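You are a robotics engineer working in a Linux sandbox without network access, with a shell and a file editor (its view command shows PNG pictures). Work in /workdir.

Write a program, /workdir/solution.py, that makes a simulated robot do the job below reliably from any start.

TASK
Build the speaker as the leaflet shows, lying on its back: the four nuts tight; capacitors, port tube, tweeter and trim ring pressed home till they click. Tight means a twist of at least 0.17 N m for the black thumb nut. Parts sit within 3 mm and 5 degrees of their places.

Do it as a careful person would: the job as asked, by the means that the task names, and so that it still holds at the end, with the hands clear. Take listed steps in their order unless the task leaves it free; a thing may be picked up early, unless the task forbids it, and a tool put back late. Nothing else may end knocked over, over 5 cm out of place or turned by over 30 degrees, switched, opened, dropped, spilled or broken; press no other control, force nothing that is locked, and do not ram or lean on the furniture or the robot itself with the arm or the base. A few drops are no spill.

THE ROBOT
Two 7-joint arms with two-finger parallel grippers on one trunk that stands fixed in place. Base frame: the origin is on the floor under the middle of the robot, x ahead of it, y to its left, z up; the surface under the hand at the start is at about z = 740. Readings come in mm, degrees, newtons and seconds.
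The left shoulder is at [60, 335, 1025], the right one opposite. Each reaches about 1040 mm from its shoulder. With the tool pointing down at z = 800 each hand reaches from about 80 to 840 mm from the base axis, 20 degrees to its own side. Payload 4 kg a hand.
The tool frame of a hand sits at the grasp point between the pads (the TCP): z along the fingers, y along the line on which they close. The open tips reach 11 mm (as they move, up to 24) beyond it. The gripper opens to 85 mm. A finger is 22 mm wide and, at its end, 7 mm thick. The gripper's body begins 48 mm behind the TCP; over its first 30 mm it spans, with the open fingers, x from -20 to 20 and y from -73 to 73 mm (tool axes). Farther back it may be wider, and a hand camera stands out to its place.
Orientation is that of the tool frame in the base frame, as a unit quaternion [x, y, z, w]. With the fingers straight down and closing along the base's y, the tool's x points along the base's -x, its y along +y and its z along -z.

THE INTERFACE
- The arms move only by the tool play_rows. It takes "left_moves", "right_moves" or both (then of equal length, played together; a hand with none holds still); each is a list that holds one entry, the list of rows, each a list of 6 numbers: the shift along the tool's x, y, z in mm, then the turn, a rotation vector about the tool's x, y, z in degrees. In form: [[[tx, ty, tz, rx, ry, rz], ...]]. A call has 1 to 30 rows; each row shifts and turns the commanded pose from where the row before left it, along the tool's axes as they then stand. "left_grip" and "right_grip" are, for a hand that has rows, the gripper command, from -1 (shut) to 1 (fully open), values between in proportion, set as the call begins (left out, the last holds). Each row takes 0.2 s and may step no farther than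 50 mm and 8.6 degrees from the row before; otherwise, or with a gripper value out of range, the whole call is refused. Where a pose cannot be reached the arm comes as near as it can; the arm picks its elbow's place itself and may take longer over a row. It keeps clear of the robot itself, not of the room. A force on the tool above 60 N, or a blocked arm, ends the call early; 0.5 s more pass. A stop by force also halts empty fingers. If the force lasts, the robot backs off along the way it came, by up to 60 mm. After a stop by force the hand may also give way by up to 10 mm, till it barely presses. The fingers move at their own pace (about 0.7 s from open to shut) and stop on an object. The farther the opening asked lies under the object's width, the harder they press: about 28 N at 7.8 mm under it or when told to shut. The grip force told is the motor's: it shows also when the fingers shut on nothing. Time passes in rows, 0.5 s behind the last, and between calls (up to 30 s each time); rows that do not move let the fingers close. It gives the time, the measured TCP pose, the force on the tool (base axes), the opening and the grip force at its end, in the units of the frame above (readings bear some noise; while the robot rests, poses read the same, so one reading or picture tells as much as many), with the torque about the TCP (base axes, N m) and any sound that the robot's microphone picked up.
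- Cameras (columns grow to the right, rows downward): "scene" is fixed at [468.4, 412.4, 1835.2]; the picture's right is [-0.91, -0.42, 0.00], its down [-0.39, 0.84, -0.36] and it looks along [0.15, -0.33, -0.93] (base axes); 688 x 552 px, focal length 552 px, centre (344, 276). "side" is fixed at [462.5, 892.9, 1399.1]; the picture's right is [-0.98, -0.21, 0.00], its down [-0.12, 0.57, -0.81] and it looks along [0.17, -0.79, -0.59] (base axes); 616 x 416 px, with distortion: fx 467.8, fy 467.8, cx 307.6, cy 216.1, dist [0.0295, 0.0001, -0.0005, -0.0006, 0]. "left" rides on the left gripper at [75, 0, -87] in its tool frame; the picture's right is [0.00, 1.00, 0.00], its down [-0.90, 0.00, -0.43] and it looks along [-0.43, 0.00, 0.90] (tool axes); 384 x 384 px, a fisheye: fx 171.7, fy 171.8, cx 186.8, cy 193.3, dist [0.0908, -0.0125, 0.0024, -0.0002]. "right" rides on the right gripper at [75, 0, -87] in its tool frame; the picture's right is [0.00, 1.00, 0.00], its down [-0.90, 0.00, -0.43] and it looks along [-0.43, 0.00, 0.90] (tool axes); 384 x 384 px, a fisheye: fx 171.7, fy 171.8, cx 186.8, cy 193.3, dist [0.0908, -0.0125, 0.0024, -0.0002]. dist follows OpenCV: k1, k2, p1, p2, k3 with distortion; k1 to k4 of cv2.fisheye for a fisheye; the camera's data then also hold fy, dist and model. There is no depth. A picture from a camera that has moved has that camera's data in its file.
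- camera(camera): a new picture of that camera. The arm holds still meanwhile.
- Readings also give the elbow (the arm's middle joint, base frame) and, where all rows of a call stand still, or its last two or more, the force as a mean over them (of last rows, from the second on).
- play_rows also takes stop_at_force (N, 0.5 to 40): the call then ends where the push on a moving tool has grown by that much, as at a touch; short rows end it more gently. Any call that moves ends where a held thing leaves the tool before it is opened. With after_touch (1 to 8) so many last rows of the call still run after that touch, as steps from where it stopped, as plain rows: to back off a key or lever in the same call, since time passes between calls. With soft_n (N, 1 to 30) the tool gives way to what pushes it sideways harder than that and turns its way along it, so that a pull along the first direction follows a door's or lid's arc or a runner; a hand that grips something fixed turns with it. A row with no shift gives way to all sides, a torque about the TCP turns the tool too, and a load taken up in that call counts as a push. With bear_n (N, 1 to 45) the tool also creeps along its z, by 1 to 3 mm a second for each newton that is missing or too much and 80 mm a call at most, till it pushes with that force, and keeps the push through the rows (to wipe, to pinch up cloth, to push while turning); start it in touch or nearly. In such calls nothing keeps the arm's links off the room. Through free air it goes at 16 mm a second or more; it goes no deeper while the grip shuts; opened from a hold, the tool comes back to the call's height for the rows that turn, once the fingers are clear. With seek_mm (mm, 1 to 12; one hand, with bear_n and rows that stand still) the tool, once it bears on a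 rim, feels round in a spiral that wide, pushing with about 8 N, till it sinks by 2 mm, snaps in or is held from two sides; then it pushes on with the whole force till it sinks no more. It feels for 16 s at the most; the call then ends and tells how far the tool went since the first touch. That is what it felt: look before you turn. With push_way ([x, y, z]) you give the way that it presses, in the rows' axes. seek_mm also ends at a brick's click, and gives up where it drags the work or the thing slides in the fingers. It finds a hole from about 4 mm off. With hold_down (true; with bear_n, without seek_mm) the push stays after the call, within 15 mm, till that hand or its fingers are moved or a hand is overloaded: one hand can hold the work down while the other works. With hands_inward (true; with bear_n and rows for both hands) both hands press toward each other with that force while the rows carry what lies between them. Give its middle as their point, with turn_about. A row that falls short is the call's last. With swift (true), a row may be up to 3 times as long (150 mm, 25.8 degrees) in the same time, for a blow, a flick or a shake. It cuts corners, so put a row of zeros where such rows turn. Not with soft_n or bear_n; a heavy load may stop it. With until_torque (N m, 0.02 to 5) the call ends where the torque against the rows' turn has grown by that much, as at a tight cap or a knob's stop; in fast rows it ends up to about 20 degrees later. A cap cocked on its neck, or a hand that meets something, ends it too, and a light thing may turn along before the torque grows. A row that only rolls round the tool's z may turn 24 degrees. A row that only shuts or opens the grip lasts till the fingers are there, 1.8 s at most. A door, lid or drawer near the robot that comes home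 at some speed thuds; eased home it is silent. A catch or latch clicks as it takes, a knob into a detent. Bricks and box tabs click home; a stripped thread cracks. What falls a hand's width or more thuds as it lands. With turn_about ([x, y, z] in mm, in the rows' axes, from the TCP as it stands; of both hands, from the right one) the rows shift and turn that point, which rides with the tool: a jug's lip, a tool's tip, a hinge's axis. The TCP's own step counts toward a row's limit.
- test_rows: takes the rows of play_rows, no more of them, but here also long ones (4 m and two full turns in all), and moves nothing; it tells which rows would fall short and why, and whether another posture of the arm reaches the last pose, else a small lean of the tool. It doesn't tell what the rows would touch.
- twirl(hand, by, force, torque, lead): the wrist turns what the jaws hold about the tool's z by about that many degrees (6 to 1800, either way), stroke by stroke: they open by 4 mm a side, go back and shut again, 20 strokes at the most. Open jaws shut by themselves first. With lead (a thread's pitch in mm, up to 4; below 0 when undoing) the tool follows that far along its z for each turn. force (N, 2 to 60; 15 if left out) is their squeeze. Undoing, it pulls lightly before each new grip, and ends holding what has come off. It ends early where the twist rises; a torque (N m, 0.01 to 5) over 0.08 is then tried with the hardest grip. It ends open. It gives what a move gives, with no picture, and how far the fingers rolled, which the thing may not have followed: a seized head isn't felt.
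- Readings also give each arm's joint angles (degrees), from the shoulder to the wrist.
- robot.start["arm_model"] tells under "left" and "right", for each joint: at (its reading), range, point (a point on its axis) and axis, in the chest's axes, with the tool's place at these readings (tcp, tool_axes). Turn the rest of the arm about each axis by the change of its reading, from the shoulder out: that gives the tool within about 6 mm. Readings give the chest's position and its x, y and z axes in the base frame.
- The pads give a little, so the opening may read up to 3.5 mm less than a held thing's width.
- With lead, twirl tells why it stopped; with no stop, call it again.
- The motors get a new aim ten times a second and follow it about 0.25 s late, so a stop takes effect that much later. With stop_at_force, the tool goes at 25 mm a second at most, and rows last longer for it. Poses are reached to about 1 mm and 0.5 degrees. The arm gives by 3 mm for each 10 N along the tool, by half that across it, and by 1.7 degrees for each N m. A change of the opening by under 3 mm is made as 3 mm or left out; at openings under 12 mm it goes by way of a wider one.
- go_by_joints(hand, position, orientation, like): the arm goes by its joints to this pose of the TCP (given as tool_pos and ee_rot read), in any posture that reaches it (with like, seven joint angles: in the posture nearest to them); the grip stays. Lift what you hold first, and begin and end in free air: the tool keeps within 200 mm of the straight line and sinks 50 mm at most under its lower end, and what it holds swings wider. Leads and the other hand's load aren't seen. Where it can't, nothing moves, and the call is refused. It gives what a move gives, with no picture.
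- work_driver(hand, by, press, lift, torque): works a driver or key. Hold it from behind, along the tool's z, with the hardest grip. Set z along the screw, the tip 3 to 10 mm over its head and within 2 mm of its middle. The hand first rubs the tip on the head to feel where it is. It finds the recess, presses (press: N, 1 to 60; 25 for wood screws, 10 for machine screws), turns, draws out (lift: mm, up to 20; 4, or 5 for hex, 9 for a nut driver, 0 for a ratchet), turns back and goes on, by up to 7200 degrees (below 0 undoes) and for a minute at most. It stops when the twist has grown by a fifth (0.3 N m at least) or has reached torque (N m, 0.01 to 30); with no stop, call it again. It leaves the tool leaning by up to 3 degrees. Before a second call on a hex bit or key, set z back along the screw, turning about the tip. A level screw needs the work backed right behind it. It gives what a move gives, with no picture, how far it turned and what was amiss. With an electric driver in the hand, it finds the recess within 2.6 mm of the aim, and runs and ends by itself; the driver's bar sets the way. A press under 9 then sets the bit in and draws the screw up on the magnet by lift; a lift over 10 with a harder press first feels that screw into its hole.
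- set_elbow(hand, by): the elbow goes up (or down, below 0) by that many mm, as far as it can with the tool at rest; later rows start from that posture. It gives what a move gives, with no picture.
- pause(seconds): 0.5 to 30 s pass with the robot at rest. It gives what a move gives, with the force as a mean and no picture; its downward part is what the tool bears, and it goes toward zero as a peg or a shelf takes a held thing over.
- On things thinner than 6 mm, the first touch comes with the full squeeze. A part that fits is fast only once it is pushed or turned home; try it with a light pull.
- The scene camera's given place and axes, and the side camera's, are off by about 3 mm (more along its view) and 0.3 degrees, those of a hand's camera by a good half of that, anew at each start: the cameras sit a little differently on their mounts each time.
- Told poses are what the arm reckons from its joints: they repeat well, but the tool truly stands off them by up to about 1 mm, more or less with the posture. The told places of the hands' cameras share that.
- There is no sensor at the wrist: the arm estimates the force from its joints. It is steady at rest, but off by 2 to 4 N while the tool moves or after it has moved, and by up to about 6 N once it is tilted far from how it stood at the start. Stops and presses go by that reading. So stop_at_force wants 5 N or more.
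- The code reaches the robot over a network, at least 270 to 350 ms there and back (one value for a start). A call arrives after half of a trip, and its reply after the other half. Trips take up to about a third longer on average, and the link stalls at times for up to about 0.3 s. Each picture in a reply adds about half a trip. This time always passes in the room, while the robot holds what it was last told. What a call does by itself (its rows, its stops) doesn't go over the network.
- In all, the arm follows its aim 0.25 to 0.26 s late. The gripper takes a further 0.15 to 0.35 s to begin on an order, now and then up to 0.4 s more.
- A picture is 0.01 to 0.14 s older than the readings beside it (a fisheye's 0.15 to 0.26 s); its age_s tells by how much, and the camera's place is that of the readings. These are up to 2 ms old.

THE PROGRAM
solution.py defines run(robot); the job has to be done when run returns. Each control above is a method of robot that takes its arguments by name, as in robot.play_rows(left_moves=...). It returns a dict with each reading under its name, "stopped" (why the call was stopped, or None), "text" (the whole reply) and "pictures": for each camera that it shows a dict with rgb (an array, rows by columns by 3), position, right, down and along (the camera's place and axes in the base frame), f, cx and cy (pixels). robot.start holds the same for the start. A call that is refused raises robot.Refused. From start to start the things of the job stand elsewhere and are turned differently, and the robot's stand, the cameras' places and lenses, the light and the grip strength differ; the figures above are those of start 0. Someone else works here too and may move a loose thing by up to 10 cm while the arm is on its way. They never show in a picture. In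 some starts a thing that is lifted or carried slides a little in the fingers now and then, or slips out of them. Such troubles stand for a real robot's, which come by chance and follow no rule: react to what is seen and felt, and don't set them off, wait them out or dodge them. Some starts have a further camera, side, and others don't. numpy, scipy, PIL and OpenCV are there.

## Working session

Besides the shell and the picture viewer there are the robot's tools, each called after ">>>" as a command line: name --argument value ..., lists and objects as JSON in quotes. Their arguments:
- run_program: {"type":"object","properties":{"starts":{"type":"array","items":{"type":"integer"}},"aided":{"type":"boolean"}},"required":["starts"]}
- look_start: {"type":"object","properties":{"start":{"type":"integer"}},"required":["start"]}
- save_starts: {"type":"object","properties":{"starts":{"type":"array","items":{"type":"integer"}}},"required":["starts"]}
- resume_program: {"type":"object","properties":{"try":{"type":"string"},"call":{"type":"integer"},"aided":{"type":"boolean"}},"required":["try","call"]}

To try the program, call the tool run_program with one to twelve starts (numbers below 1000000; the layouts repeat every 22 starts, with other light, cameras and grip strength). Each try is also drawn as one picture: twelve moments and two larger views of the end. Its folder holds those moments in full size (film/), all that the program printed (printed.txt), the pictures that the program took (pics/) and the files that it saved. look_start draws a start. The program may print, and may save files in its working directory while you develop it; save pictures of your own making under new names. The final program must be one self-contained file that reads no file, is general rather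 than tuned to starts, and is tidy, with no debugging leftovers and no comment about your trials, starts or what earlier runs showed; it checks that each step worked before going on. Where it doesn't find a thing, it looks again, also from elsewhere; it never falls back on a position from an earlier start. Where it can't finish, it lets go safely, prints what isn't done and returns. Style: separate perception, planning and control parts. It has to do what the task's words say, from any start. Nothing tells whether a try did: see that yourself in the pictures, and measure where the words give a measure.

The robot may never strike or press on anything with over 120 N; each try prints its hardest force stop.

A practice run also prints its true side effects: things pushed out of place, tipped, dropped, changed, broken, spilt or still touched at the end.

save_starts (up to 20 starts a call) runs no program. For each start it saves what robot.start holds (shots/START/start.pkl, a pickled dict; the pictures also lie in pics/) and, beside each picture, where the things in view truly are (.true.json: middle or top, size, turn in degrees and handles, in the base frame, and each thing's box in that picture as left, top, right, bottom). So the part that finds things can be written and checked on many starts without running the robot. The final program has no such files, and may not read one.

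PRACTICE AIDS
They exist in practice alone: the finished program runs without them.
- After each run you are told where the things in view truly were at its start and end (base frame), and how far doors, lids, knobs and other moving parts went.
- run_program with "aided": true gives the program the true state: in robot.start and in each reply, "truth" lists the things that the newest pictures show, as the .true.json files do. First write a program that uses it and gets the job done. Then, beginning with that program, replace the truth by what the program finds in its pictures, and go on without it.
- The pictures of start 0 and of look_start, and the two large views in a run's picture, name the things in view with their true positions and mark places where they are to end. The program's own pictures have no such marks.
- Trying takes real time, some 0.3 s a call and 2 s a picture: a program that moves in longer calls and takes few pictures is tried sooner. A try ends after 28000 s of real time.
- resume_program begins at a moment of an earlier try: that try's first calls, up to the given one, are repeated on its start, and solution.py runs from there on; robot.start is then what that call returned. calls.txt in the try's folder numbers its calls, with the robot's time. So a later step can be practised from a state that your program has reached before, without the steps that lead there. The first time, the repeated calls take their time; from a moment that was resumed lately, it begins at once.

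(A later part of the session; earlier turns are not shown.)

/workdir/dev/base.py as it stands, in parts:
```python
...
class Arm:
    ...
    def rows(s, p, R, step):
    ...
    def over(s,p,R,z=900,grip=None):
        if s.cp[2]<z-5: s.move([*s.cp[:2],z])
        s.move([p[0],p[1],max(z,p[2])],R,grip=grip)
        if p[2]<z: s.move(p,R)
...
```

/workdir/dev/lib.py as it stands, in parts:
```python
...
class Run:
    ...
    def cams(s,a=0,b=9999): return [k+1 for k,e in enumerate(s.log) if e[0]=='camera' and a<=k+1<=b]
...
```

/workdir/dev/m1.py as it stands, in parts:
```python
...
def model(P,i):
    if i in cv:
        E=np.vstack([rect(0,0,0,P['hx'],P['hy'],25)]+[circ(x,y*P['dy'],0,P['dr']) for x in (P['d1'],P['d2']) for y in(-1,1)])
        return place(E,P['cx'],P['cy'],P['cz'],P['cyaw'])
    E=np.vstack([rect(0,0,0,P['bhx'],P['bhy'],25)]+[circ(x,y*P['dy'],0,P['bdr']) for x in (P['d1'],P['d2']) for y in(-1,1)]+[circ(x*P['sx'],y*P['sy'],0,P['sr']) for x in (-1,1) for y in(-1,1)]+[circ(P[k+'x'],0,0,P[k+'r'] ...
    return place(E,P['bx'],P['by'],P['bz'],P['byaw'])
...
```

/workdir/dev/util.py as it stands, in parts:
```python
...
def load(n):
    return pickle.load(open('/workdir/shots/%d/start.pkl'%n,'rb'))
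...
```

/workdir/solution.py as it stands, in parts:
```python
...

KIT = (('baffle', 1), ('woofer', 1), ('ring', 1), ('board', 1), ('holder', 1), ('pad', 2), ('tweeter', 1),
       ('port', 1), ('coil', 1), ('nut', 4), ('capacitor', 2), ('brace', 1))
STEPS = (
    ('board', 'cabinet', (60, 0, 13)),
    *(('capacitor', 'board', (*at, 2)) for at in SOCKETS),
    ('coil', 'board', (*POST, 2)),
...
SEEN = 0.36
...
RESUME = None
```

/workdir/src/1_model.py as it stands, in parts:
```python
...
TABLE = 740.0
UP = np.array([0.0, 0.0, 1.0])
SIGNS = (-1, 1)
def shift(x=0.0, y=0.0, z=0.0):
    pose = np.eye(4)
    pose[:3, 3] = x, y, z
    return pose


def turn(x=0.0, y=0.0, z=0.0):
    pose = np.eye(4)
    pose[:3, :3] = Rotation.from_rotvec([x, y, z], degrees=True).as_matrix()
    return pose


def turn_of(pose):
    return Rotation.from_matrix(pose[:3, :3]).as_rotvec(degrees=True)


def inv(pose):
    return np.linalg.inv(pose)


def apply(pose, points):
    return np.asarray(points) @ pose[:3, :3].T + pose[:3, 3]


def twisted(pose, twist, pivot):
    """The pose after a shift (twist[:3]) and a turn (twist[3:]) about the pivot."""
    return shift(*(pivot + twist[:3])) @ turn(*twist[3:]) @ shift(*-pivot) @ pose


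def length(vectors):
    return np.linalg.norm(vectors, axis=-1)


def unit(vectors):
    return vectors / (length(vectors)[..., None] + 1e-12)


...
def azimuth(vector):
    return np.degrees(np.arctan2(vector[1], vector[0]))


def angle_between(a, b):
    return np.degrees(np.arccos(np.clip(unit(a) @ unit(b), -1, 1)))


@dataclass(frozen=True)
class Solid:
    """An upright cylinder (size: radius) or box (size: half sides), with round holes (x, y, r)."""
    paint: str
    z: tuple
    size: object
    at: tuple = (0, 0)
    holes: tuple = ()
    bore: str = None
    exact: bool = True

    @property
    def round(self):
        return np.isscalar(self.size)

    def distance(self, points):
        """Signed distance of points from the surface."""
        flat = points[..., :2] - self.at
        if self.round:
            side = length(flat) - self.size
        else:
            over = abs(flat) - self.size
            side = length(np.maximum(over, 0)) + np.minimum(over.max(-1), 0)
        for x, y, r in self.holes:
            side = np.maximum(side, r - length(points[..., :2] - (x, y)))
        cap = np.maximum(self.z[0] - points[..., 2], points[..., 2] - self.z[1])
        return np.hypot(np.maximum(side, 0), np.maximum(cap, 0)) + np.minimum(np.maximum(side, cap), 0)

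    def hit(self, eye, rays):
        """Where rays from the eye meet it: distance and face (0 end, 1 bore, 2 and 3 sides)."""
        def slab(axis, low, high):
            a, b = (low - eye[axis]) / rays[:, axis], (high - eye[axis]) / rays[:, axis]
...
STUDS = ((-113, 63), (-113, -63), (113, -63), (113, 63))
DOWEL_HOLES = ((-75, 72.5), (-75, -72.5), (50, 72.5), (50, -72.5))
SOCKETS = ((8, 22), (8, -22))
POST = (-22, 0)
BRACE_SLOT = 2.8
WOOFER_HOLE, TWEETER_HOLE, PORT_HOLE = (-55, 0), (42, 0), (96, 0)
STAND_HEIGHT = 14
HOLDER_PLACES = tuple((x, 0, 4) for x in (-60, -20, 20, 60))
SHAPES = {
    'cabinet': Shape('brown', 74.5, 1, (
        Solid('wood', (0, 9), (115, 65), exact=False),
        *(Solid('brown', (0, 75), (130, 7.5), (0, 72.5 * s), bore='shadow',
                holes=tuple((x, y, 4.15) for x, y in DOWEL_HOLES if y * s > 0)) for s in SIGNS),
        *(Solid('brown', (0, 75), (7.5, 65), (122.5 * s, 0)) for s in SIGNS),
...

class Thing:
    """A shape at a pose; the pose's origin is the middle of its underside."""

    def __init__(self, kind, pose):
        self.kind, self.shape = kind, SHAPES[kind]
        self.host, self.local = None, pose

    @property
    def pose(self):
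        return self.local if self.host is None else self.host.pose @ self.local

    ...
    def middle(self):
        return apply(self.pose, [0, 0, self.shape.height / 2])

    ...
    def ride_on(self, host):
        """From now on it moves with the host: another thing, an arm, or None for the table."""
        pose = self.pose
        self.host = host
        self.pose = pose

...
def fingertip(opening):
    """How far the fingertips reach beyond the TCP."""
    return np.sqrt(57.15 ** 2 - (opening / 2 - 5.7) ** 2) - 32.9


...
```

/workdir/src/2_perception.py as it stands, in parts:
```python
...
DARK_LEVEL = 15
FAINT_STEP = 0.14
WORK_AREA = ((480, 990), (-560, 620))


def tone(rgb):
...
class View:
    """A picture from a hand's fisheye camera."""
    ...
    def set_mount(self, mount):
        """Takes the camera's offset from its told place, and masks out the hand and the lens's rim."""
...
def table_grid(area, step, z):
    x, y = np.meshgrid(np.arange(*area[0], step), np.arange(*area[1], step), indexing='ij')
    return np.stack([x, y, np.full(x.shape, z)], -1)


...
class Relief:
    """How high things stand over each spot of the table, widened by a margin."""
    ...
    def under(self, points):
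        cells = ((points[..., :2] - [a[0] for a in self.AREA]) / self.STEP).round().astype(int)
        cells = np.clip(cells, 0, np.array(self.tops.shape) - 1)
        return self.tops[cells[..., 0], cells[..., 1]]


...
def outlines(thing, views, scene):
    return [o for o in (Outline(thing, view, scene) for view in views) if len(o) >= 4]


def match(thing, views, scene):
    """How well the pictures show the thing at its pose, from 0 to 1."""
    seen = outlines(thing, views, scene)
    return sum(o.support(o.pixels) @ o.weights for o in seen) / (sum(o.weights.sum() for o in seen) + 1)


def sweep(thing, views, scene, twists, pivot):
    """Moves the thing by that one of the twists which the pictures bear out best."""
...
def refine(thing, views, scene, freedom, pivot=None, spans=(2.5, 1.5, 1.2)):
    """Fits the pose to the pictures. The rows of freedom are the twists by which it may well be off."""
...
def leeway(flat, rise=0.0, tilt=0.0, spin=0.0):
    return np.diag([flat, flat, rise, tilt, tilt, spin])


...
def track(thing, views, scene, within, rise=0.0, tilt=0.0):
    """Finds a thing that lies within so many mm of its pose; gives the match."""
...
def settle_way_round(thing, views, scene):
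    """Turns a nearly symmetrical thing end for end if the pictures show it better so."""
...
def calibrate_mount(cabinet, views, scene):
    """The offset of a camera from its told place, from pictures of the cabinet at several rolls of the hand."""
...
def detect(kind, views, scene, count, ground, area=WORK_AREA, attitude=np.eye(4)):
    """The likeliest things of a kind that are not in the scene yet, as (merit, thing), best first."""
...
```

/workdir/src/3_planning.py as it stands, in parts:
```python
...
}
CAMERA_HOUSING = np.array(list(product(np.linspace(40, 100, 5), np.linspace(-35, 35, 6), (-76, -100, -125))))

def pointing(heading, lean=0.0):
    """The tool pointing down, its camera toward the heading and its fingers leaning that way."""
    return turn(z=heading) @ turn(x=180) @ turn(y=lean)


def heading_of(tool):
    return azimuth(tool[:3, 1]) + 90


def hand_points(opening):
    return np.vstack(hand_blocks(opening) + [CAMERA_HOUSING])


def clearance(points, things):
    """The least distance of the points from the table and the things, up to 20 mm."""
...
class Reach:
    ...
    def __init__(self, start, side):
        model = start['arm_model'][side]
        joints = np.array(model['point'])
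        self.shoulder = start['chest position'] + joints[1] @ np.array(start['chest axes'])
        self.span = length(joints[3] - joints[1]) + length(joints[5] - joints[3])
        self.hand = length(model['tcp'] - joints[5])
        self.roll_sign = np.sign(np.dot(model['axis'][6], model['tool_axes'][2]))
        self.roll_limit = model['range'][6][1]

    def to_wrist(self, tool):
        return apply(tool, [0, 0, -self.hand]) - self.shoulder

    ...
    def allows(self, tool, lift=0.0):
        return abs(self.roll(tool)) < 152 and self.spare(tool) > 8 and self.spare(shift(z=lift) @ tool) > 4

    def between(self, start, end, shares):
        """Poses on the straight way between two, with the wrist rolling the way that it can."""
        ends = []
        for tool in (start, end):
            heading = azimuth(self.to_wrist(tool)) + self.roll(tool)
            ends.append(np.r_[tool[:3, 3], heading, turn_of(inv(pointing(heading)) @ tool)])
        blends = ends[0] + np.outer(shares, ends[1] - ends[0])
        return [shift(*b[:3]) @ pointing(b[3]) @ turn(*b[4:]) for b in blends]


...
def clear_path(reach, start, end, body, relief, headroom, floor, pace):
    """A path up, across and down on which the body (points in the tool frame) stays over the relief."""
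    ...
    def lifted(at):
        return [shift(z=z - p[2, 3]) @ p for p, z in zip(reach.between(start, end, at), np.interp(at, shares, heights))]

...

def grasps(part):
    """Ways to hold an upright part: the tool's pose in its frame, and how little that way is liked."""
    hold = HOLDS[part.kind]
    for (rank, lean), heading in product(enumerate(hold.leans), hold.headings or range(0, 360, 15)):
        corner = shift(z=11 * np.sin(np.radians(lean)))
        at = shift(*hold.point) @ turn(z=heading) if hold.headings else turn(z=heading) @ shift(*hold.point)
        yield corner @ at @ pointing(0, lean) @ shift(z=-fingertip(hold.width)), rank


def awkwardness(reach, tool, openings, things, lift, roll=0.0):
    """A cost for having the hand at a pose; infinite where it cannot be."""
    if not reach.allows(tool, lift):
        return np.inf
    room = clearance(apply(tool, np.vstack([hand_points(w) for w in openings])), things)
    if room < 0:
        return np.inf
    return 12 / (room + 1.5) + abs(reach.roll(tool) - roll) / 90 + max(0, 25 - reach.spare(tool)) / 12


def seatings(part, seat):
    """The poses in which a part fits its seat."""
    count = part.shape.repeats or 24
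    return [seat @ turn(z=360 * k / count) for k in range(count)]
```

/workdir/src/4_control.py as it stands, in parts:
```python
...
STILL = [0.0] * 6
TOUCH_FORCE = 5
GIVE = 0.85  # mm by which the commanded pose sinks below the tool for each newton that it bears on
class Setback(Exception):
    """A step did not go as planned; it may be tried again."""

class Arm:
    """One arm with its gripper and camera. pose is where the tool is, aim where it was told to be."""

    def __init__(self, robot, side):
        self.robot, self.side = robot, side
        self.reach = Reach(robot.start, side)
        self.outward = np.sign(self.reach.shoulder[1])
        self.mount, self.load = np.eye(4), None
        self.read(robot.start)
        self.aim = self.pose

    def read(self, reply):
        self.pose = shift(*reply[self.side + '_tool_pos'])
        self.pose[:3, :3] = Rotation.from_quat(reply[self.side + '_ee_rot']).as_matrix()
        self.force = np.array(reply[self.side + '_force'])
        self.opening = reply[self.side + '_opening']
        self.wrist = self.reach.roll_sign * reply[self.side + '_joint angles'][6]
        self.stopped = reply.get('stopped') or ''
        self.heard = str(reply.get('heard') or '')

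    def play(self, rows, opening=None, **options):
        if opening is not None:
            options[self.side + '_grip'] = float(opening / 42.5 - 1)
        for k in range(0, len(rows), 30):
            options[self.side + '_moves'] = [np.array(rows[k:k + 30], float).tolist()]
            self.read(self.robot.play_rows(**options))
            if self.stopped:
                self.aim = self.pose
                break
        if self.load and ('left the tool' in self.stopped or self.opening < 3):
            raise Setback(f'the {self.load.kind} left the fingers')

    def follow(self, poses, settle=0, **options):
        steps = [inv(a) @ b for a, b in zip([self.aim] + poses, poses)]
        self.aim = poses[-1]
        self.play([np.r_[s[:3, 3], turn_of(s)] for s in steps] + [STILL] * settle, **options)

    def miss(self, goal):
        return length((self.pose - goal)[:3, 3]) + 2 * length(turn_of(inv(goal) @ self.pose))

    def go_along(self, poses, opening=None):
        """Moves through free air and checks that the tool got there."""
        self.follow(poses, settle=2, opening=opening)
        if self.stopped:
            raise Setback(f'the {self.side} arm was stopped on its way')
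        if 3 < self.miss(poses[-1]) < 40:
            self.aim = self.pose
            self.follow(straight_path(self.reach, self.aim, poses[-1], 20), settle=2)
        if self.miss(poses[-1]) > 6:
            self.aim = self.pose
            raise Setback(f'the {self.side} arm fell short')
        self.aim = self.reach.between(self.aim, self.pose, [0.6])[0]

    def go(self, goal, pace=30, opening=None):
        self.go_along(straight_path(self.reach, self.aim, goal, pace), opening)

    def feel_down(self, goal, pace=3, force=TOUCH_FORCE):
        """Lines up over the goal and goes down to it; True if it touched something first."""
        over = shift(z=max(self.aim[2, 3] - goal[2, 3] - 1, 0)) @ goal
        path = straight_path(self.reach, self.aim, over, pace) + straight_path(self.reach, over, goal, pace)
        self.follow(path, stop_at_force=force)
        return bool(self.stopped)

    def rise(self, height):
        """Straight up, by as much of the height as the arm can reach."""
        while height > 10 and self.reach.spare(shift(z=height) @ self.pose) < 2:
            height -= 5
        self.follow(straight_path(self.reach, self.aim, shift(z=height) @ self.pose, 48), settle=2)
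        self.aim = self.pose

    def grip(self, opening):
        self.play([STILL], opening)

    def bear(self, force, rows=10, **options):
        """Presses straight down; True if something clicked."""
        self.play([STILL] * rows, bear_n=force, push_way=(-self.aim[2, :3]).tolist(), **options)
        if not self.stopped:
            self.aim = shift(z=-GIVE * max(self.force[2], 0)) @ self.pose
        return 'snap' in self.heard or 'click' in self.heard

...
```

```bash
cd /workdir; cat >> src/2_perception.py <<'E'

def track_load(part, view, scene, tool, opening):
    """Finds how a held part sits in the fingers, where it may have slid or swung; gives the match."""
    x, y, none = tool[:3, 0], tool[:3, 1], np.zeros(3)
    pivot = apply(tool, [0, 0, fingertip(opening) - 6])
    freedom = np.array([np.r_[0.4 * x, none], np.r_[0.3 * y, none], np.r_[0.6 * UP, none],
                        np.r_[none, 0.7 * y], np.r_[none, 0.5 * x], np.r_[none, UP * bool(part.shape.repeats)]])
    before = part.pose
    steady = refine(part, [view], scene, freedom, pivot)
    if sum(o.weights.sum() for o in outlines(part, [view], scene)) < FEW_EDGES:
        return steady
    kept, part.pose = part.pose, before
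    slips = product(range(-4, 15), range(-9, 10), np.arange(-20, 20.1, 2))
    sweep(part, [view], scene, np.array([np.r_[out * x - down * UP, swing * y] for down, out, swing in slips]), pivot)
    slid = refine(part, [view], scene, 2 * freedom, pivot)
    if slid < steady + 0.12:
        part.pose = kept
    else: print('  slid', part.kind, round(steady, 2), round(slid, 2), (part.pose - before)[:3, 3].round(1), turn_of(part.pose @ inv(before)).round(1))  # DEV
    return max(steady, slid)


class Bench:
    """The things on the table, as far as they have been found."""

    def __init__(self):
        self.things, self.fitted = [], []

    def first(self, kind):
        return next(t for t in self.things if t.kind == kind)

    def without(self, *things):
        return [t for t in self.things if t not in things]

    @property
    def work(self):
        """The part of the speaker that shows best from above."""
        return next((t for t in self.fitted if t.kind == 'baffle'), self.first('cabinet'))

    def move_work(self, pose):
        """Puts the whole speaker so that its topmost part has this pose."""
        cabinet = self.first('cabinet')
        cabinet.pose = pose @ inv(self.work.pose) @ cabinet.pose

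    def track_work(self, view):
        """Updates the speaker's pose; False if the picture does not show it near there."""
        work, cabinet = self.work, self.first('cabinet')
        cabinet.pose = shift(*cabinet.pose[:2, 3], TABLE) @ turn(z=azimuth(cabinet.pose[:, 0]))
        before = work.pose
        seen = track(work, [view], self.things, 6, 0.6, 0.1) > SEEN
        found, work.pose = work.pose, before
        if seen:
            self.move_work(found)
        return seen

    def take_stock(self, views):
        """Adds the parts of the kit that the views show; gives the kinds that are still missing."""
        missing = []
        for kind, count in KIT:
            count -= sum(t.kind == kind for t in self.things)
            if not count:
                continue
            foot = TABLE + STAND_HEIGHT * (kind == 'baffle')
            found = [t for merit, t in detect(kind, views, self.things, count, lambda _: foot) if merit > FOUND]
            self.things += found
            missing += [kind] * (count - len(found))
            if found and kind == 'baffle':
                self.things.append(Thing('stand', found[0].pose @ shift(z=-STAND_HEIGHT)))
            if found and kind == 'holder':
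                self.things += [Thing('dowel', shift(*place), found[0]) for place in HOLDER_PLACES]
        return missing


E
python3 - <<'E'
p='src/1_model.py';s=open(p).read()
s=s.replace("""    def __init__(self, kind, pose):
        self.kind, self.shape = kind, SHAPES[kind]
        self.host, self.local = None, pose""","""    def __init__(self, kind, local, host=None):
        self.kind, self.shape = kind, SHAPES[kind]
        self.local, self.host = local, host""")
s=s.replace('''"""A shape at a pose; the pose's origin is the middle of its underside."""''','''"""A shape at a pose, which is kept relative to its host; its origin is the middle of its underside."""''')
s=s.replace("""

class Thing:""","""KIT = (('baffle', 1), ('woofer', 1), ('ring', 1), ('board', 1), ('holder', 1), ('pad', 2), ('tweeter', 1),
       ('port', 1), ('coil', 1), ('nut', 4), ('capacitor', 2), ('brace', 1))


class Thing:""")
open(p,'w').write(s)
p='src/2_perception.py';s=open(p).read()
s=s.replace("FAINT_STEP = 0.14\n","FAINT_STEP = 0.14\nFEW_EDGES = 15\nSEEN, PLAIN, FOUND = 0.36, 0.5, 0.78\n")
open(p,'w').write(s)

p='src/3_planning.py';s=open(p).read()
a=s.index('@dataclass');b=s.index('CAMERA_HOUSING')
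s=s[:a]+'''@dataclass(frozen=True)
class Hold:
    """How a part is handled."""
    point: tuple  # where the fingertips reach, in its frame
    headings: tuple  # the ways the hand may face there; None for any
    leans: tuple  # of the hand, in order of liking
    width: float  # openings: on the part,
    gape: float  # before taking it,
    release: float  # after letting go,
    stance: float  # and for pressing on it
    top: float  # the level that is pressed on
    entry: float  # heights over its seat: where it first meets the work,
    drop: float = 0.0  # and where it is let go


LEANS = (10, 18, 26, 34, 42)
HOLDS = {
    'board': Hold((*POST, 3.5), (180, 150, 210), (0, 10, 20, 30), 8, 26, 18, 0, 20.3, 14),
    'capacitor': Hold((0, 0, 10), None, (0, *LEANS), 16, 32, 24, 0, 24, 8.3),
    'coil': Hold((0, 0, 2.5), None, (0, *LEANS), 31.5, 46, 37, 14, 16, 19),
    'pad': Hold((0, 0, 12), (0, 180), (6, 14, 22, 30), 21, 48, 36, 12, 25, 8, 1),
    'brace': Hold((0, 0, 4), (90, 270), (10, 0, 20, 30), 12, 28, 22, 0, 30, 35),
    'dowel': Hold((0, 0, 12), None, LEANS, 8, 22, 16, 0, 30, 20, 9.5),
    'baffle': Hold((5.7, 0, 1.2), (90, 270), (0, 10, 20), 37, 50, 48, 12, 12, 20),
    'nut': Hold((0, 0, 2.5), None, (0, 10, 20, 30), 23.5, 36, 32, 12, 14, 8),
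    'tweeter': Hold((0, 0, 15), None, LEANS, 51.4, 68, 60, 32, 32, 23, 9.5),
    'port': Hold((0, 0, 33), None, LEANS, 39, 56, 48, 24, 54.5, 45, 13.5),
    'woofer': Hold((0, 0, 43), None, LEANS, 22, 40, 34, 0, 67, 44.5),
    'ring': Hold((0, -52.8, 1.5), None, (0, *LEANS), 15, 32, 22, 85, 12, 4.5, 3),
}
'''+s[b:]
a=s.index('def grasps(')
s=s[:a]+'''def grasps(part):
    """Ways to hold an upright part: the tool's pose in its frame, and how little that way is liked."""
    hold = HOLDS[part.kind]
    for (rank, lean), heading in product(enumerate(hold.leans), hold.headings or range(0, 360, 15)):
        corner = shift(z=11 * np.sin(np.radians(lean)))
        at = shift(*hold.point) @ turn(z=heading) if hold.headings else turn(z=heading) @ shift(*hold.point)
        yield corner @ at @ pointing(0, lean) @ shift(z=-fingertip(hold.width)), rank


def awkwardness(reach, tool, points, things, lift, roll=0.0):
    """A cost for having the hand (its points) at a pose; infinite where it cannot be."""
    if not reach.allows(tool, lift):
        return np.inf
    room = clearance(apply(tool, points), things)
    if room < 0:
        return np.inf
    return 12 / (room + 1.5) + abs(reach.roll(tool) - roll) / 90 + max(0, 25 - reach.spare(tool)) / 12


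def spins(pose, count=24):
    """The pose turned all round the upright line through its origin."""
    return [twisted(pose, np.array([0, 0, 0, 0, 0, 360 * k / count]), pose[:3, 3]) for k in range(count)]


@dataclass
class Move:
    """An arm takes a part with a grasp (the tool in the part's frame) and brings it to a goal."""
    arm: object
    grasp: np.ndarray
    goal: np.ndarray


class Planner:
    """Chooses arms and poses for what stands on the bench."""

    def __init__(self, arms, bench):
        self.arms, self.bench = arms, bench
        self.table = None

    def mark_table(self):
        """The table surely reaches as far as the kit is spread on it."""
        self.table = cv2.convexHull(np.vstack([t.points[:, :2] for t in self.bench.things]).astype(np.float32))

    def easiest(self, arms, tools, opening, things, lift, roll=0.0):
        """The cost, arm and pose of the least awkward of these poses."""
        points = hand_points(opening)
        return min(((awkwardness(arm.reach, tool, points, things, lift, roll) + arm.parked / 2, arm, tool)
                    for arm, tool in product(arms, tools)), key=lambda option: option[0])

    def path(self, arm, goal, opening):
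        body = np.vstack([hand_points(arm.opening), hand_points(opening)])
        relief = Relief(self.bench.without(arm.load), 14)
        if not arm.load:
            return clear_path(arm.reach, arm.aim, goal, body, relief, 20, TABLE + 80, 46)
        body = np.vstack([body, apply(arm.load.local, arm.load.shape.points)])
        return clear_path(arm.reach, arm.aim, goal, body, relief, 20, TABLE + 45, 36)

    def viewpoint(self, eye, arms):
        """An arm and a pose that bring its camera to this place, or as near it as can be, looking down."""
        tools = [shift(*eye) @ pointing(heading, 20) @ shift(*-CAMERA) for heading in range(0, 360, 30)]
        arm, tool = min(product(arms, tools), key=lambda o: (
            abs(o[0].reach.roll(o[1])) + 90 * o[0].parked + 2 * max(0, 20 - o[0].reach.spare(o[1]))))
        return arm, arm.reach.drawn_in(tool, 15)

    def placing(self, arm, part, grasp, goals, drop=0.0):
        """The cost and the goal of the easiest way to set down a part that is held with this grasp."""
        cost, _, tool = self.easiest([arm], [shift(z=drop) @ goal @ grasp for goal in goals], HOLDS[part.kind].release,
                                     self.bench.without(part), max(TABLE + 120 - goals[0][2, 3], 30), 60 * (part.kind == 'nut'))
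        return cost, shift(z=-drop) @ tool @ inv(grasp)

    def move(self, part, goals, drop=0.0, square=False):
        """The easiest move of a part to one of the goals, or None. A square grasp has the tool along its axis."""
        hold, others = HOLDS[part.kind], self.bench.without(part)
        points = np.vstack([hand_points(hold.width), hand_points(hold.gape)])
        least, best, placings = np.inf, None, {}
        for (grasp, rank), arm in product(grasps(part), self.arms):
            if rank >= least or (square and grasp[2, 2] > -0.999):
                continue
            cost = rank + awkwardness(arm.reach, part.pose @ grasp, points, others, 70)
            if cost >= least:
                continue
            key = arm, (grasp if hold.headings else grasp[2]).round(2).tobytes()
            if key not in placings:
                extra, goal = self.placing(arm, part, grasp, goals, drop)
                placings[key] = extra, goal @ grasp
            if cost + placings[key][0] < least:
                least, best = cost + placings[key][0], Move(arm, grasp, placings[key][1] @ inv(grasp))
        return best

    def seating(self, part, seat):
        """A move that takes the part straight to its seat, or None."""
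        if part.kind == 'pad':  # It goes in tilted, so that the gripper's linkage clears the wall beside it.
            cabinet = self.bench.first('cabinet').pose
            side = np.sign(apply(inv(cabinet), seat[:3, 3])[1])
            seat = twisted(seat, np.r_[0, 0, 2, 8 * side * cabinet[:3, 0]], seat[:3, 3])
        goals = [seat @ spin for spin in spins(np.eye(4), part.shape.repeats or 24)]
        return self.move(part, goals, HOLDS[part.kind].drop, square=part.kind == 'nut')

    def free_spots(self, part, toward):
        """Places on the table with room for the part and the fingers, those on its way first."""
        grid = table_grid(WORK_AREA, 25, TABLE).reshape(-1, 3)
        room = part.shape.size + 30
        grid = grid[Relief(self.bench.without(part), room).under(grid) < TABLE + 1]
        grid = grid[[cv2.pointPolygonTest(self.table, tuple(spot[:2]), True) > room for spot in grid]]
        return grid[np.argsort(length(grid - part.middle) + length(grid - toward))]

    def relay(self, part, seat):
        """A move to a place on the table from which the part can go straight to its seat, or None."""
        start = part.local
        for spot in self.free_spots(part, seat[:3, 3])[:40]:
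            goals = []
            for goal in spins(shift(*spot), 6 if part.shape.repeats else 1):
                part.pose = goal
                if self.seating(part, seat):
                    goals += [goal] if part.shape.repeats else spins(goal)
            part.local = start
            move = goals and self.move(part, goals)
            if move:
                return move
        return None

    def set_down(self, arm, toward):
        """A pose on the table for the part that the arm holds, or None."""
        part = arm.load
        for spot in self.free_spots(part, toward)[:60]:
            cost, goal = self.placing(arm, part, inv(part.local), spins(shift(*spot), 12))
            if cost < np.inf:
                return goal
        return None

    def press(self, part, attempt):
        """An arm and a pose whose fingertips rest on the part; further attempts face other ways."""
        hold = HOLDS[part.kind]
        ring = part.kind == 'ring'
        spot = apply(part.pose, [*((0, 0) if ring else hold.point[:2]), hold.top])
        tools = [shift(*spot) @ pointing(heading, lean) @ shift(RING_CHORD * ring * (-1) ** attempt + 11 * bool(lean), 0, -fingertip(hold.stance))
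                 for lean in (0, 8, 16) for heading in range(0, 360, 15)]
        for count in (24, 48, 72):
            cost, arm, tool = self.easiest(self.arms, tools[:count], hold.stance, self.bench.without(part),
                                           max(TABLE + 120 - spot[2], 30), (0, 90, -60, 45)[attempt % 4])
            if cost < np.inf:
                return arm, tool
        return None

    def pull(self):
        """The least shift of the speaker that lets an upright hand reach every stud, or None."""
        cabinet = self.bench.first('cabinet')
        around = [t for t in self.bench.without(cabinet) if t not in self.bench.fitted]
        for offset in sorted(product(range(-120, 41, 4), range(-100, 101, 4)), key=length):
            pose = shift(*offset) @ cabinet.pose
            spare = min(max(arm.reach.spare(pose @ shift(*at, 150) @ pointing(0)) for arm in self.arms) for at in STUDS)
            if offset == (0, 0) and spare > 7:
                return None
            if spare > 12 and clearance(apply(shift(z=5) @ pose, cabinet.shape.points), around) > 6:
                return shift(*offset)
        return None


'''
s=s.replace("CAMERA_HOUSING =","RING_CHORD = 13  # off its middle by this much, the open fingertips stand on the ring's ridge\nCAMERA = np.array([75.0, 0.0, -87.0])\nCAMERA_HOUSING =",1)
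s=s.replace("""    def between(self""","""    def drawn_in(self, tool, spare):
        \"\"\"The pose, moved level toward the shoulder if need be to have that much reach to spare.\"\"\"
        away = self.to_wrist(tool)
        excess = length(away[:2]) - np.sqrt(max((self.span - spare) ** 2 - away[2] ** 2, 0))
        return shift(*-max(excess, 0) * unit(away[:2])) @ tool

    def between(self""")
s=s.replace("""        return [shift(z=z - p[2, 3]) @ p for p, z in zip(reach.between(start, end, at), np.interp(at, shares, heights))]""","""        return [reach.drawn_in(shift(z=z - pose[2, 3]) @ pose, 2)
                for pose, z in zip(reach.between(start, end, at), np.interp(at, shares, heights))]""")
open(p,'w').write(s)

p='src/4_control.py';s=open(p).read()
s=s.replace("self.mount, self.load = np.eye(4), None","self.posture = robot.start[side + '_joint angles']\n        self.mount, self.load, self.parked, self.clicked = np.eye(4), None, False, False")
s=s.replace("        self.wrist = self.reach.roll_sign * reply[self.side + '_joint angles'][6]\n","")
s=s.replace("        self.heard = str(reply.get('heard') or '')\n","        self.clicked |= any(sound in str(reply.get('heard')) for sound in ('snap', 'click'))\n")
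s=s.replace("""            raise Setback(f'the {self.load.kind} left the fingers')""","""            raise Lost(self.unload(None))

    def unload(self, host):
        part, self.load = self.load, None
        part.ride_on(host)
        return part""")
s=s.replace('''class Arm:''','''class Lost(Setback):
    """A thing is not where it was."""

    def __init__(self, thing):
        super().__init__(f'the {thing.kind} is not where it was')
        self.thing = thing


class Arm:''')
s=s.replace("[0.6])[0]","[0.5])[0]")
a=s.index("    def bear(")
s=s[:a]+'''    def bear(self, force, rows=(STILL,) * 10, **options):
        """Presses straight down while it plays the rows."""
        self.play(rows, bear_n=force, push_way=(-self.aim[2, :3]).tolist(), **options)
        if not self.stopped:
            self.aim = shift(z=-GIVE * max(self.force[2], 0)) @ self.pose

    def seek(self, force, width):
        """Feels round for the hole that the held part stands on the rim of, and presses it in."""
        self.bear(force, [STILL] * 2, seek_mm=width)

    def jiggle(self, radius):
        """Rubs once round a small circle with a light push, keeping the hand's bearing."""
        ring = [(0, 0, 0), *(radius * turn(z=angle)[:3, 0] for angle in range(0, 361, 30)), (0, 0, 0)]
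        self.bear(TOUCH_FORCE, [np.r_[step @ self.aim[:3, :3], 0, 0, 0] for step in np.diff(ring, axis=0)] + [STILL] * 8)

    def roll(self, angle, lead):
        """Turns what is held about the tool's axis, following a thread."""
        count = int(abs(angle) / 20)
        self.follow([self.aim @ shift(z=lead * a / 360) @ turn(z=a) for a in np.linspace(0, angle, count + 1)[1:]])

    def twirl(self, **options):
        """Turns a nut stroke by stroke; gives how far the fingers rolled."""
        reply = self.robot.twirl(hand=self.side, **options)
        self.read(reply)
        self.aim = self.pose
        return reply['fingers rolled']

    def unwind(self, goal):
        """Goes to a pose in free air by the joints, back into the posture that it began with."""
        self.read(self.robot.go_by_joints(hand=self.side, position=goal[:3, 3].tolist(), like=self.posture,
                                          orientation=Rotation.from_matrix(goal[:3, :3]).as_quat().tolist()))
        self.aim = self.pose

    def look(self):
        return View(self.robot.camera(camera=self.side)['pictures'][self.side], self.pose, self.opening, self.mount)


'''
open(p,'w').write(s)
p='src/3_planning.py';s=open(p).read()
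s=s.replace("""        self.roll_sign = np.sign(np.dot(model['axis'][6], model['tool_axes'][2]))
        self.roll_limit = model['range'][6][1]
""","")
open(p,'w').write(s)
E
cat > src/5_job.py <<'E'
# ======================================================================================
# The job
# ======================================================================================

STEPS = (
    ('board', 'cabinet', (60, 0, 13)),
    *(('capacitor', 'board', (*at, 2)) for at in SOCKETS),
    ('coil', 'board', (*POST, 2)),
    *(('pad', 'cabinet', (-55, 27 * s, 9)) for s in SIGNS),
    ('brace', 'cabinet', (BRACE_SLOT, 0, 40)),
    *(('dowel', 'cabinet', (*at, 55)) for at in DOWEL_HOLES),
    ('baffle', 'cabinet', (0, 0, 75)),
    *(('nut', 'baffle', (*at, 12)) for at in STUDS),
    ('tweeter', 'baffle', (*TWEETER_HOLE, -11)),
    ('port', 'baffle', (*PORT_HOLE, -33)),
    ('woofer', 'baffle', (*WOOFER_HOLE, -32.5)),
    ('ring', 'baffle', (*WOOFER_HOLE, 12)),
)
CLICKING = ('capacitor', 'tweeter', 'port', 'ring')
PRESS_FORCES = (28, 34, 40, 45)
NUT_PITCH, NUT_TORQUE = 1.0, 0.28
ATTEMPTS = 8


class Job:
    """Takes the leaflet's steps in turn and checks each one."""

    def __init__(self, robot):
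        self.arms = [Arm(robot, 'left'), Arm(robot, 'right')]
        self.bench = Bench()
        self.planner = Planner(self.arms, self.bench)

    # ---- moving about

    def park(self, arm):
        if not arm.parked:
            spot = shift(470, 440 * arm.outward, 960) @ pointing(0)
            arm.go_along(self.planner.path(arm, spot, arm.opening))
            arm.parked = True

    def travel(self, arm, goal, opening=None):
        """Goes to a pose over everything in between, with the other arm out of the way."""
        self.park(next(other for other in self.arms if other is not arm))
        arm.parked = False
        arm.go_along(self.planner.path(arm, goal, arm.opening if opening is None else opening), opening)

    def look_from(self, eye):
        arm, tool = self.planner.viewpoint(eye, [arm for arm in self.arms if not arm.load])
        self.travel(arm, tool, 85)
        return arm.look()

    # ---- finding things

    def overview(self, arm):
        views = []
        for x, y, z, heading, lean in ((690, 470, 980, -90, 0), (760, 300, 960, 0, 20), (600, 330, 980, 0, 0)):
            arm.go_along(self.planner.path(arm, shift(x, y * arm.outward, z) @ pointing(heading * arm.outward, lean), 85), 85)
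            views.append(arm.look())
        return views

    def calibrate(self, arm):
        cabinet, views = self.bench.first('cabinet'), []
        for roll in (120, 40, -40, -120):
            heading = azimuth(cabinet.middle - arm.reach.shoulder) + roll * arm.outward
            self.travel(arm, arm.reach.drawn_in(shift(*cabinet.middle[:2], TABLE + 145) @ pointing(heading), 25))
            views.append(arm.look())
        calibrate_mount(cabinet, views, [])
        settle_way_round(cabinet, views, [])
        arm.mount = calibrate_mount(cabinet, views, [])

    def survey(self):
        seen = [self.overview(arm) for arm in self.arms]
        views = seen[0] + seen[1]
        self.bench.things.append(detect('cabinet', views, [], 1, lambda _: TABLE)[0][1])
        for arm, own in zip(self.arms, seen):
            self.calibrate(arm)
            for view in own:
                view.set_mount(arm.mount)
        if self.bench.take_stock(views):
            views = [self.look_from(eye) for eye in table_grid(((600, 900), (-420, 500)), 220, TABLE + 240).reshape(-1, 3)]
            missing = self.bench.take_stock(views)
            if missing:
                raise Setback('not found: ' + ', '.join(missing))
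        self.planner.mark_table()

    def look_round(self, spot, height):
        return [self.look_from([*apply(turn(z=angle), [70, 0, 0])[:2] + spot[:2], TABLE + height]) for angle in (180, 60, -60)]

    def locate(self, thing):
        """Finds a thing again that has been moved or has fallen."""
        bench = self.bench
        thing = thing.host if thing.host is bench.first('holder') else thing
        whole = thing is bench.work
        gone = [bench.first('cabinet'), *bench.fitted] if whole else [thing, *(t for t in bench.things if t.host is thing)]
        scene = bench.without(*gone)
        level = thing.pose[2, 3]
        ground = (lambda _: level) if whole else Relief(scene, 0).under
        views = self.look_round(thing.middle, 250)
        for wide in (False, True):
            if wide:
                views += [self.look_from(eye) for eye in table_grid(((600, 900), (-420, 500)), 220, TABLE + 240).reshape(-1, 3)]
            merit, found = detect(thing.kind, views, scene, 1, ground)[0]
            print('  found', thing.kind, round(merit, 2), found.middle.round(), 'was', thing.middle.round())  # DEV
            if merit > FOUND:
                if found.shape.repeats == 1:
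                    settle_way_round(found, views, scene)
                if whole:
                    bench.move_work(found.pose)
                else:
                    thing.pose = found.pose
                return
        raise Setback(f'the {thing.kind} cannot be found')

    def sight_part(self, arm, part):
        """Updates the pose of a loose part from close by."""
        target = part.host if part.host is self.bench.first('holder') else part
        before = target.pose
        for aside in (0, 45):
            if aside:
                self.travel(arm, arm.reach.drawn_in(shift(z=20) @ arm.aim @ shift(-aside), 10))
            quality = track(target, [arm.look()], self.bench.things, 6)
            print('  sight', target.kind, round(quality, 2), (target.pose - before)[:2, 3].round(1))  # DEV
            if quality > SEEN:
                return
            target.pose = before
        raise Lost(part)

    def sight_work(self, arm, host):
        """Updates the poses of the speaker, of the part of it that is worked on, and of what the arm holds."""
        view = arm.look()
        if arm.load:
            track_load(arm.load, view, self.bench.things, arm.pose, arm.opening)
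        if not self.bench.track_work(view):
            raise Lost(self.bench.work)
        if host.kind == 'board':
            before = host.local
            if refine(host, [view], self.bench.things, leeway(0.5, 0.3, 0, 0.5)) < SEEN:
                host.local = before
        return view

    # ---- handling parts

    def pick(self, part, move):
        arm, hold = move.arm, HOLDS[part.kind]
        tool = part.pose @ move.grasp
        above = part.shape.height - hold.point[2] + 6
        back = -20 * turn(z=heading_of(tool))[:2, 0]
        self.travel(arm, shift(*back, above + 28) @ tool, hold.gape)
        self.sight_part(arm, part)
        tool = part.pose @ move.grasp
        arm.go(shift(z=above) @ tool)
        if arm.feel_down(tool, 5, 7) and arm.miss(tool) > 3:
            raise Setback(f'the fingers met something over the {part.kind}')
        arm.grip(0)
        if abs(arm.opening - hold.width) > 3.5:
            arm.grip(hold.gape)
            raise Setback(f'the fingers did not get the {part.kind}')
        arm.load, arm.clicked = part, False
        part.ride_on(arm)
        part.local = shift(y=-apply(part.local @ move.grasp, [0, 0, fingertip(hold.width)])[1]) @ part.local

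    def let_go(self, arm, host):
        arm.grip(HOLDS[arm.unload(host).kind].release)
        arm.rise(45)

    def set_down(self, arm, goal):
        """Puts the held part on the table."""
        part = arm.load
        self.travel(arm, shift(z=25) @ goal @ inv(part.local))
        track_load(part, arm.look(), self.bench.things, arm.pose, arm.opening)
        arm.feel_down(shift(z=-1.5) @ goal @ inv(part.local), 4)
        self.let_go(arm, None)
        part.pose = goal

    def insert(self, arm, host, goal):
        """Lowers the held part to its goal, a pose in the host's frame."""
        part, hold = arm.load, HOLDS[arm.load.kind]

        def tool(height):
            return shift(z=height) @ host.pose @ goal @ inv(part.local)

        def gap():
            return part.pose[2, 3] - (host.pose @ goal)[2, 3]

        def entered():
            print('  gap', round(gap(), 1), (part.pose - host.pose @ goal)[:2, 3].round(1))  # DEV
            if part.kind == 'nut':
                return gap() < hold.entry - 0.8
            return arm.clicked or gap() < hold.drop + 2.2

        near = hold.entry + 13
        hover = max(near, TABLE + 90 - (host.pose @ goal)[2, 3])
        self.travel(arm, tool(hover))
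        if hover > near + 20:
            self.sight_work(arm, host)
            arm.go(tool(near), 20)
        for _ in range(3):
            self.sight_work(arm, host)
            arm.feel_down(tool(hold.drop or -2))
            for radius in (0.7, 1.3, 2.0) if part.shape.repeats or part.kind == 'nut' else (3,):
                if entered():
                    return
                if radius < 3:
                    arm.jiggle(radius)
                else:
                    arm.seek(26 if part.kind == 'capacitor' else 10, radius)
            if entered():
                return
            arm.rise(near - gap())
        raise Setback(f'the {part.kind} would not go in')

    def tighten(self, arm, host):
        """Runs the held nut down its stud until the twist holds twice over."""
        arm.roll(120, NUT_PITCH)
        arm.unload(host)
        if FAST: return arm.grip(32), arm.rise(45)  # DEV
        for _ in range(10):
            rolled = arm.twirl(by=1080, torque=NUT_TORQUE, lead=NUT_PITCH)
            print('  twirl', rolled, arm.stopped[:30], arm.pose[:3, 3].round(1))  # DEV
            if arm.stopped and rolled < 45:
                arm.rise(45)
                return
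        raise Setback('a nut does not come tight')

    def press(self, part, force, attempt=0):
        """Presses on a part; tells whether it clicked, and how high it stood over where it should."""
        plan = self.planner.press(part, attempt)
        if not plan:
            raise Setback(f'no hand can press on the {part.kind}')
        arm, stance = plan[0], inv(part.pose) @ plan[1]
        self.travel(arm, shift(z=HOLDS[part.kind].entry + 12) @ part.pose @ stance, HOLDS[part.kind].stance)
        self.sight_work(arm, part.host)
        tool = part.pose @ stance
        arm.clicked = False
        arm.feel_down(shift(z=-5) @ tool)
        proud = arm.pose[2, 3] - tool[2, 3]
        if -3 < proud < 5 or (part.kind == 'dowel' and proud > 0):
            arm.bear(force)
        print('  press', part.kind, round(proud, 1), (arm.pose - tool)[:3, 3].round(1), arm.clicked)  # DEV
        proud = min(proud, max(arm.pose[2, 3] - tool[2, 3], 0))
        arm.rise(20)
        return arm.clicked, proud

    def check_seated(self, arm, part):
        """Makes sure, by sight or else by touch, that a part that was let go lies in its seat."""
        view, seat = self.sight_work(arm, part.host), part.local
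        quality = track(part, [view], self.bench.things, 3)
        off = length((part.local - seat)[:3, 3])
        print('  seated', part.kind, round(quality, 2), (part.local - seat)[:2, 3].round(1))  # DEV
        plain = quality > PLAIN and off < 2.5
        if not (plain and part.kind == 'board'):
            part.local = seat
        if not plain and abs(self.press(part, 8)[1]) > 2.5:
            raise Lost(part)

    def click_home(self, part):
        for attempt, force in enumerate(PRESS_FORCES):
            clicked, proud = self.press(part, force, attempt)
            if clicked:
                return
            if not -3 < proud < 5:
                raise Lost(part)
        raise Setback(f'the {part.kind} does not click')

    def draw_near(self):
        """Slides the speaker by its baffle to where the hands can turn every nut."""
        pull, baffle = self.planner.pull(), self.bench.work
        move = pull is not None and self.planner.move(baffle, [pull @ baffle.pose])
        if move:
            print('  pull', pull[:2, 3])  # DEV
            arm, hold = move.arm, HOLDS['baffle']
            self.travel(arm, shift(z=40) @ baffle.pose @ move.grasp, hold.gape)
            self.sight_work(arm, baffle)
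            if not arm.feel_down(baffle.pose @ move.grasp, 5, 7):
                arm.grip(0)
                arm.go(pull @ arm.aim, 4)
                self.bench.move_work(pull @ baffle.pose)
                arm.grip(hold.release)
            arm.rise(60)
            self.sight_work(arm, baffle)

    def fit(self, part, host, seat):
        """Gets a part to its seat, a pose in the host's frame, and fastens it there."""
        if part.kind == 'nut':
            self.draw_near()
        move = self.planner.seating(part, host.pose @ seat)
        if not move:
            relay = self.planner.relay(part, host.pose @ seat)
            if relay:
                print('  relay', relay.goal[:3, 3].round())  # DEV
                self.pick(part, relay)
                self.set_down(relay.arm, relay.goal)
                move = self.planner.seating(part, host.pose @ seat)
        if not move:
            raise Setback(f'no hand can bring the {part.kind} to its place')
        arm, goal = move.arm, inv(host.pose) @ move.goal
        self.pick(part, move)
        self.insert(arm, host, goal)
        if part.kind == 'nut':
            self.tighten(arm, host)
        else:
            self.let_go(arm, host)
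        part.local = seat
        if part.kind not in CLICKING:
            if FAST and part.kind == 'nut': return  # DEV
            self.check_seated(arm, part)
        elif not arm.clicked:
            self.click_home(part)

    def recover(self, setback):
        """Gets the hands clear and empty, and finds what was lost."""
        for arm in self.arms:
            if not arm.parked:
                arm.rise(45)
        if isinstance(setback, Lost):
            self.locate(setback.thing)
        for arm in self.arms:
            goal = self.planner.set_down(arm, self.bench.work.middle) if arm.load else None
            if goal is not None:
                self.set_down(arm, goal)

    def step(self, kind, host, place):
        host = self.bench.first(host)
        loose = [t for t in self.bench.things if t.kind == kind and t not in self.bench.fitted]
        part = (max if kind == 'nut' else min)(loose, key=lambda t: length(t.middle - host.middle))
        for attempt in range(ATTEMPTS):
            try:
                self.fit(part, host, shift(*place))
                self.bench.fitted.append(part)
                return
            except Setback as setback:
                print('SETBACK', setback)  # DEV
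                if attempt == ATTEMPTS - 1:
                    raise
                self.recover(setback)


def run(robot):
    job, done = Job(robot), 0
    try:
        job.survey()
        for step in STEPS:
            job.step(*step)
            done += 1
    except Setback as setback:
        print(f'Stopped: {setback}. Not done:', ', '.join(kind for kind, _, _ in STEPS[done:]))
    for arm in job.arms:
        job.park(arm)
E
cat > src/debug.py <<'E'


# ---- development logging (not part of the final program)
import pickle, time, traceback, builtins, sys
JOBS = []
_init = Job.__init__
def _init2(s, r): JOBS.append(s); _init(s, r)
Job.__init__ = _init2
def _state(job):
    T = job.bench.things
    ix = lambda h: T.index(h) if h in T else None
    return dict(scene=[(t.kind, t.pose) for t in T], hosts=[ix(t.host) for t in T], fitted=[ix(t) for t in job.bench.fitted],
                mounts=[a.mount for a in job.arms], loads=[ix(a.load) for a in job.arms], parked=[a.parked for a in job.arms], table=job.planner.table)
def _restore(job, st):
    T = job.bench.things = [Thing(k, p) for k, p in st['scene']]
    for t, h in zip(T, st['hosts']):
        if h is not None: t.ride_on(T[h])
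    job.bench.fitted = [T[i] for i in st['fitted']]; job.planner.table = st['table']
    for a, m, l, p in zip(job.arms, st['mounts'], st['loads'], st['parked']):
        a.mount, a.parked = m, p
        if l is not None: a.load = T[l]; T[l].ride_on(a)
class Spy:
    def __init__(s, robot):
        s.r, s.start, s.Refused, s.log, s.snaps, s.clock = robot, robot.start, robot.Refused, [], [], robot.start.get('clock', 0)
    def __getattr__(s, name):
        def call(**kw):
            st = _state(JOBS[0])
            r = getattr(s.r, name)(**kw)
            s.clock = r.get('clock', s.clock)
            s.log.append((name, kw, r)); s.snaps.append(st)
            if r.get('heard') and 'snap' not in str(r['heard']): print('  HEARD', r['heard'])
            if 'left the tool' in str(r.get('stopped')): print('  SLIPPED OUT')
            return r
        return call
_run, _step = run, Job.step
def print(*a):
    open('notes.txt', 'a').write('%d %.0fs ' % (len(SPY.log), SPY.clock) + ' '.join(map(str, a)) + '\n')
def _logged_step(job, *a):
    print('STEP', STEPS.index(a), a[0])
    return _step(job, *a)
Job.step = _logged_step
def run(robot):
    global SPY
    SPY = Spy(robot); t0 = time.time()
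    try:
        if RESUME:
            old = pickle.load(open('/workdir/runs/%s/log.pkl' % RESUME[0], 'rb'))
            SPY.start = {**old['start'], **robot.pause(seconds=.5)}
            job = Job(SPY); _restore(job, old['snaps'][RESUME[1]]); del old
            if 'experiment' in globals(): experiment(job)
            for k in RESUME[2]: job.step(*STEPS[k])
        elif 'experiment' in globals(): experiment(Job(SPY))
        else:
            _run(SPY)
    except Exception:
        print('CRASH', traceback.format_exc())
    print('END real %.0f cpu %.0f' % (time.time() - t0, time.process_time()))
    pickle.dump(dict(start=SPY.start, log=SPY.log, snaps=SPY.snaps + [_state(JOBS[0])]), open('log.pkl', 'wb'))
E
cat > dev/build.sh <<'E'
#!/bin/bash
# build.sh final | [FAST=1] build.sh "RESUME expr (try, call, [steps])" [extra file]
cd /workdir; cat src/[1-5]_*.py > solution.py
if [ "$1" != final ]; then cat src/debug.py >> solution.py; echo "RESUME = ${1:-None}; FAST = ${FAST:-0}" >> solution.py; [ -n "$2" ] && cat $2 >> solution.py; else sed -i '/# DEV$/d' solution.py; fi
python3 -c "import ast;ast.parse(open('solution.py').read())"
E
cd dev; cat > t8.py <<'E'
from lib import *
for name in sys.argv[1:]:
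    r=Run(name);j=Job(r);V=[r.view(c) for c in r.cams()[:6]];b=j.bench;b.things=r.scene(30)[:1];print(b.take_stock(V),end=' ');P=j.planner;P.mark_table()
    out=[];t0=time.time()
    for kind,host,place in STEPS:
        host=b.first(host);part=(max if kind=='nut' else min)([t for t in b.things if t.kind==kind and t not in b.fitted],key=lambda t:length(t.middle-host.middle))
        if kind=='nut':
            pull=P.pull()
            if pull is not None: out.append('pull %s %s'%(pull[:2,3],bool(P.move(b.work,[pull@b.work.pose]))));b.move_work(pull@b.work.pose)
        seat=host.pose@shift(*place);m=P.seating(part,seat)
        if not m:
            q=P.relay(part,seat)
            if q: out.append('relay %s %s'%(q.arm.side[0],q.goal[:2,3]));part.pose=q.goal;m=P.seating(part,seat)
        if m:
            a,g,goal=m.arm,m.grasp,m.goal;h=HOLDS[kind]
            for x in j.arms: x.parked=x is not a
            out.append('%s %s%.0f c%.0f>%.1f'%(kind[:3],a.side[0],angle_between(g[:3,2],-UP),clearance(apply(part.pose@g,hand_points(h.gape)),b.without(part)),clearance(apply(shift(z=h.drop)@goal@g,hand_points(h.release)),b.without(part))))
        else: out.append(kind+' NONE')
        part.ride_on(host);part.pose=seat;b.fitted.append(part)
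        if not P.press(part,0): out.append('NOPRESS')
    print(name,'%.0fs'%(time.time()-t0),'|'.join(out if name[-1] in '9' else [o for o in out if o[:3] in('rel','pul','NOP') or 'NONE' in o]))
E
export OMP_NUM_THREADS=1 OPENBLAS_NUM_THREADS=1; python3 t8.py 012_start{0,1,2} & python3 t8.py 012_start{4,9,14}; wait
```

```text
[] 012_start4 9s relay r [ 655. -135.]
[] 012_start9 9s boa r0 c8>7.6|cap r0 c20>2.6|cap r0 c20>2.6|coi r0 c17>2.1|pad l6 c8>3.1|pad r6 c20>3.1|bra r10 c18>11.4|dow l10 c2>2.5|dow l10 c2>2.5|dow l10 c2>2.5|dow r10 c2>2.5|baf l0 c3>17.1|pull [-24. -12.] True|nut l0 c11>3.1|nut l0 c12>3.1|nut l0 c14>3.1|nut r0 c9>3.1|twe l10 c20>3.3|por l18 c20>2.8|woo l18 c20>17.3|rin r26 c9>0.4
[] 012_start14 9s pull [-20. -12.] True|relay r [ 730. -110.]
[] 012_start0 9s relay r [ 655. -135.]
[] 012_start1 10s relay r [ 655. -160.]
[] 012_start2 9s relay r [ 630. -110.]
```

```bash
cd /workdir; FAST=1 dev/build.sh; python3 -m pyflakes solution.py 2>&1 | head
```

```text
python3.13: No module named pyflakes
```

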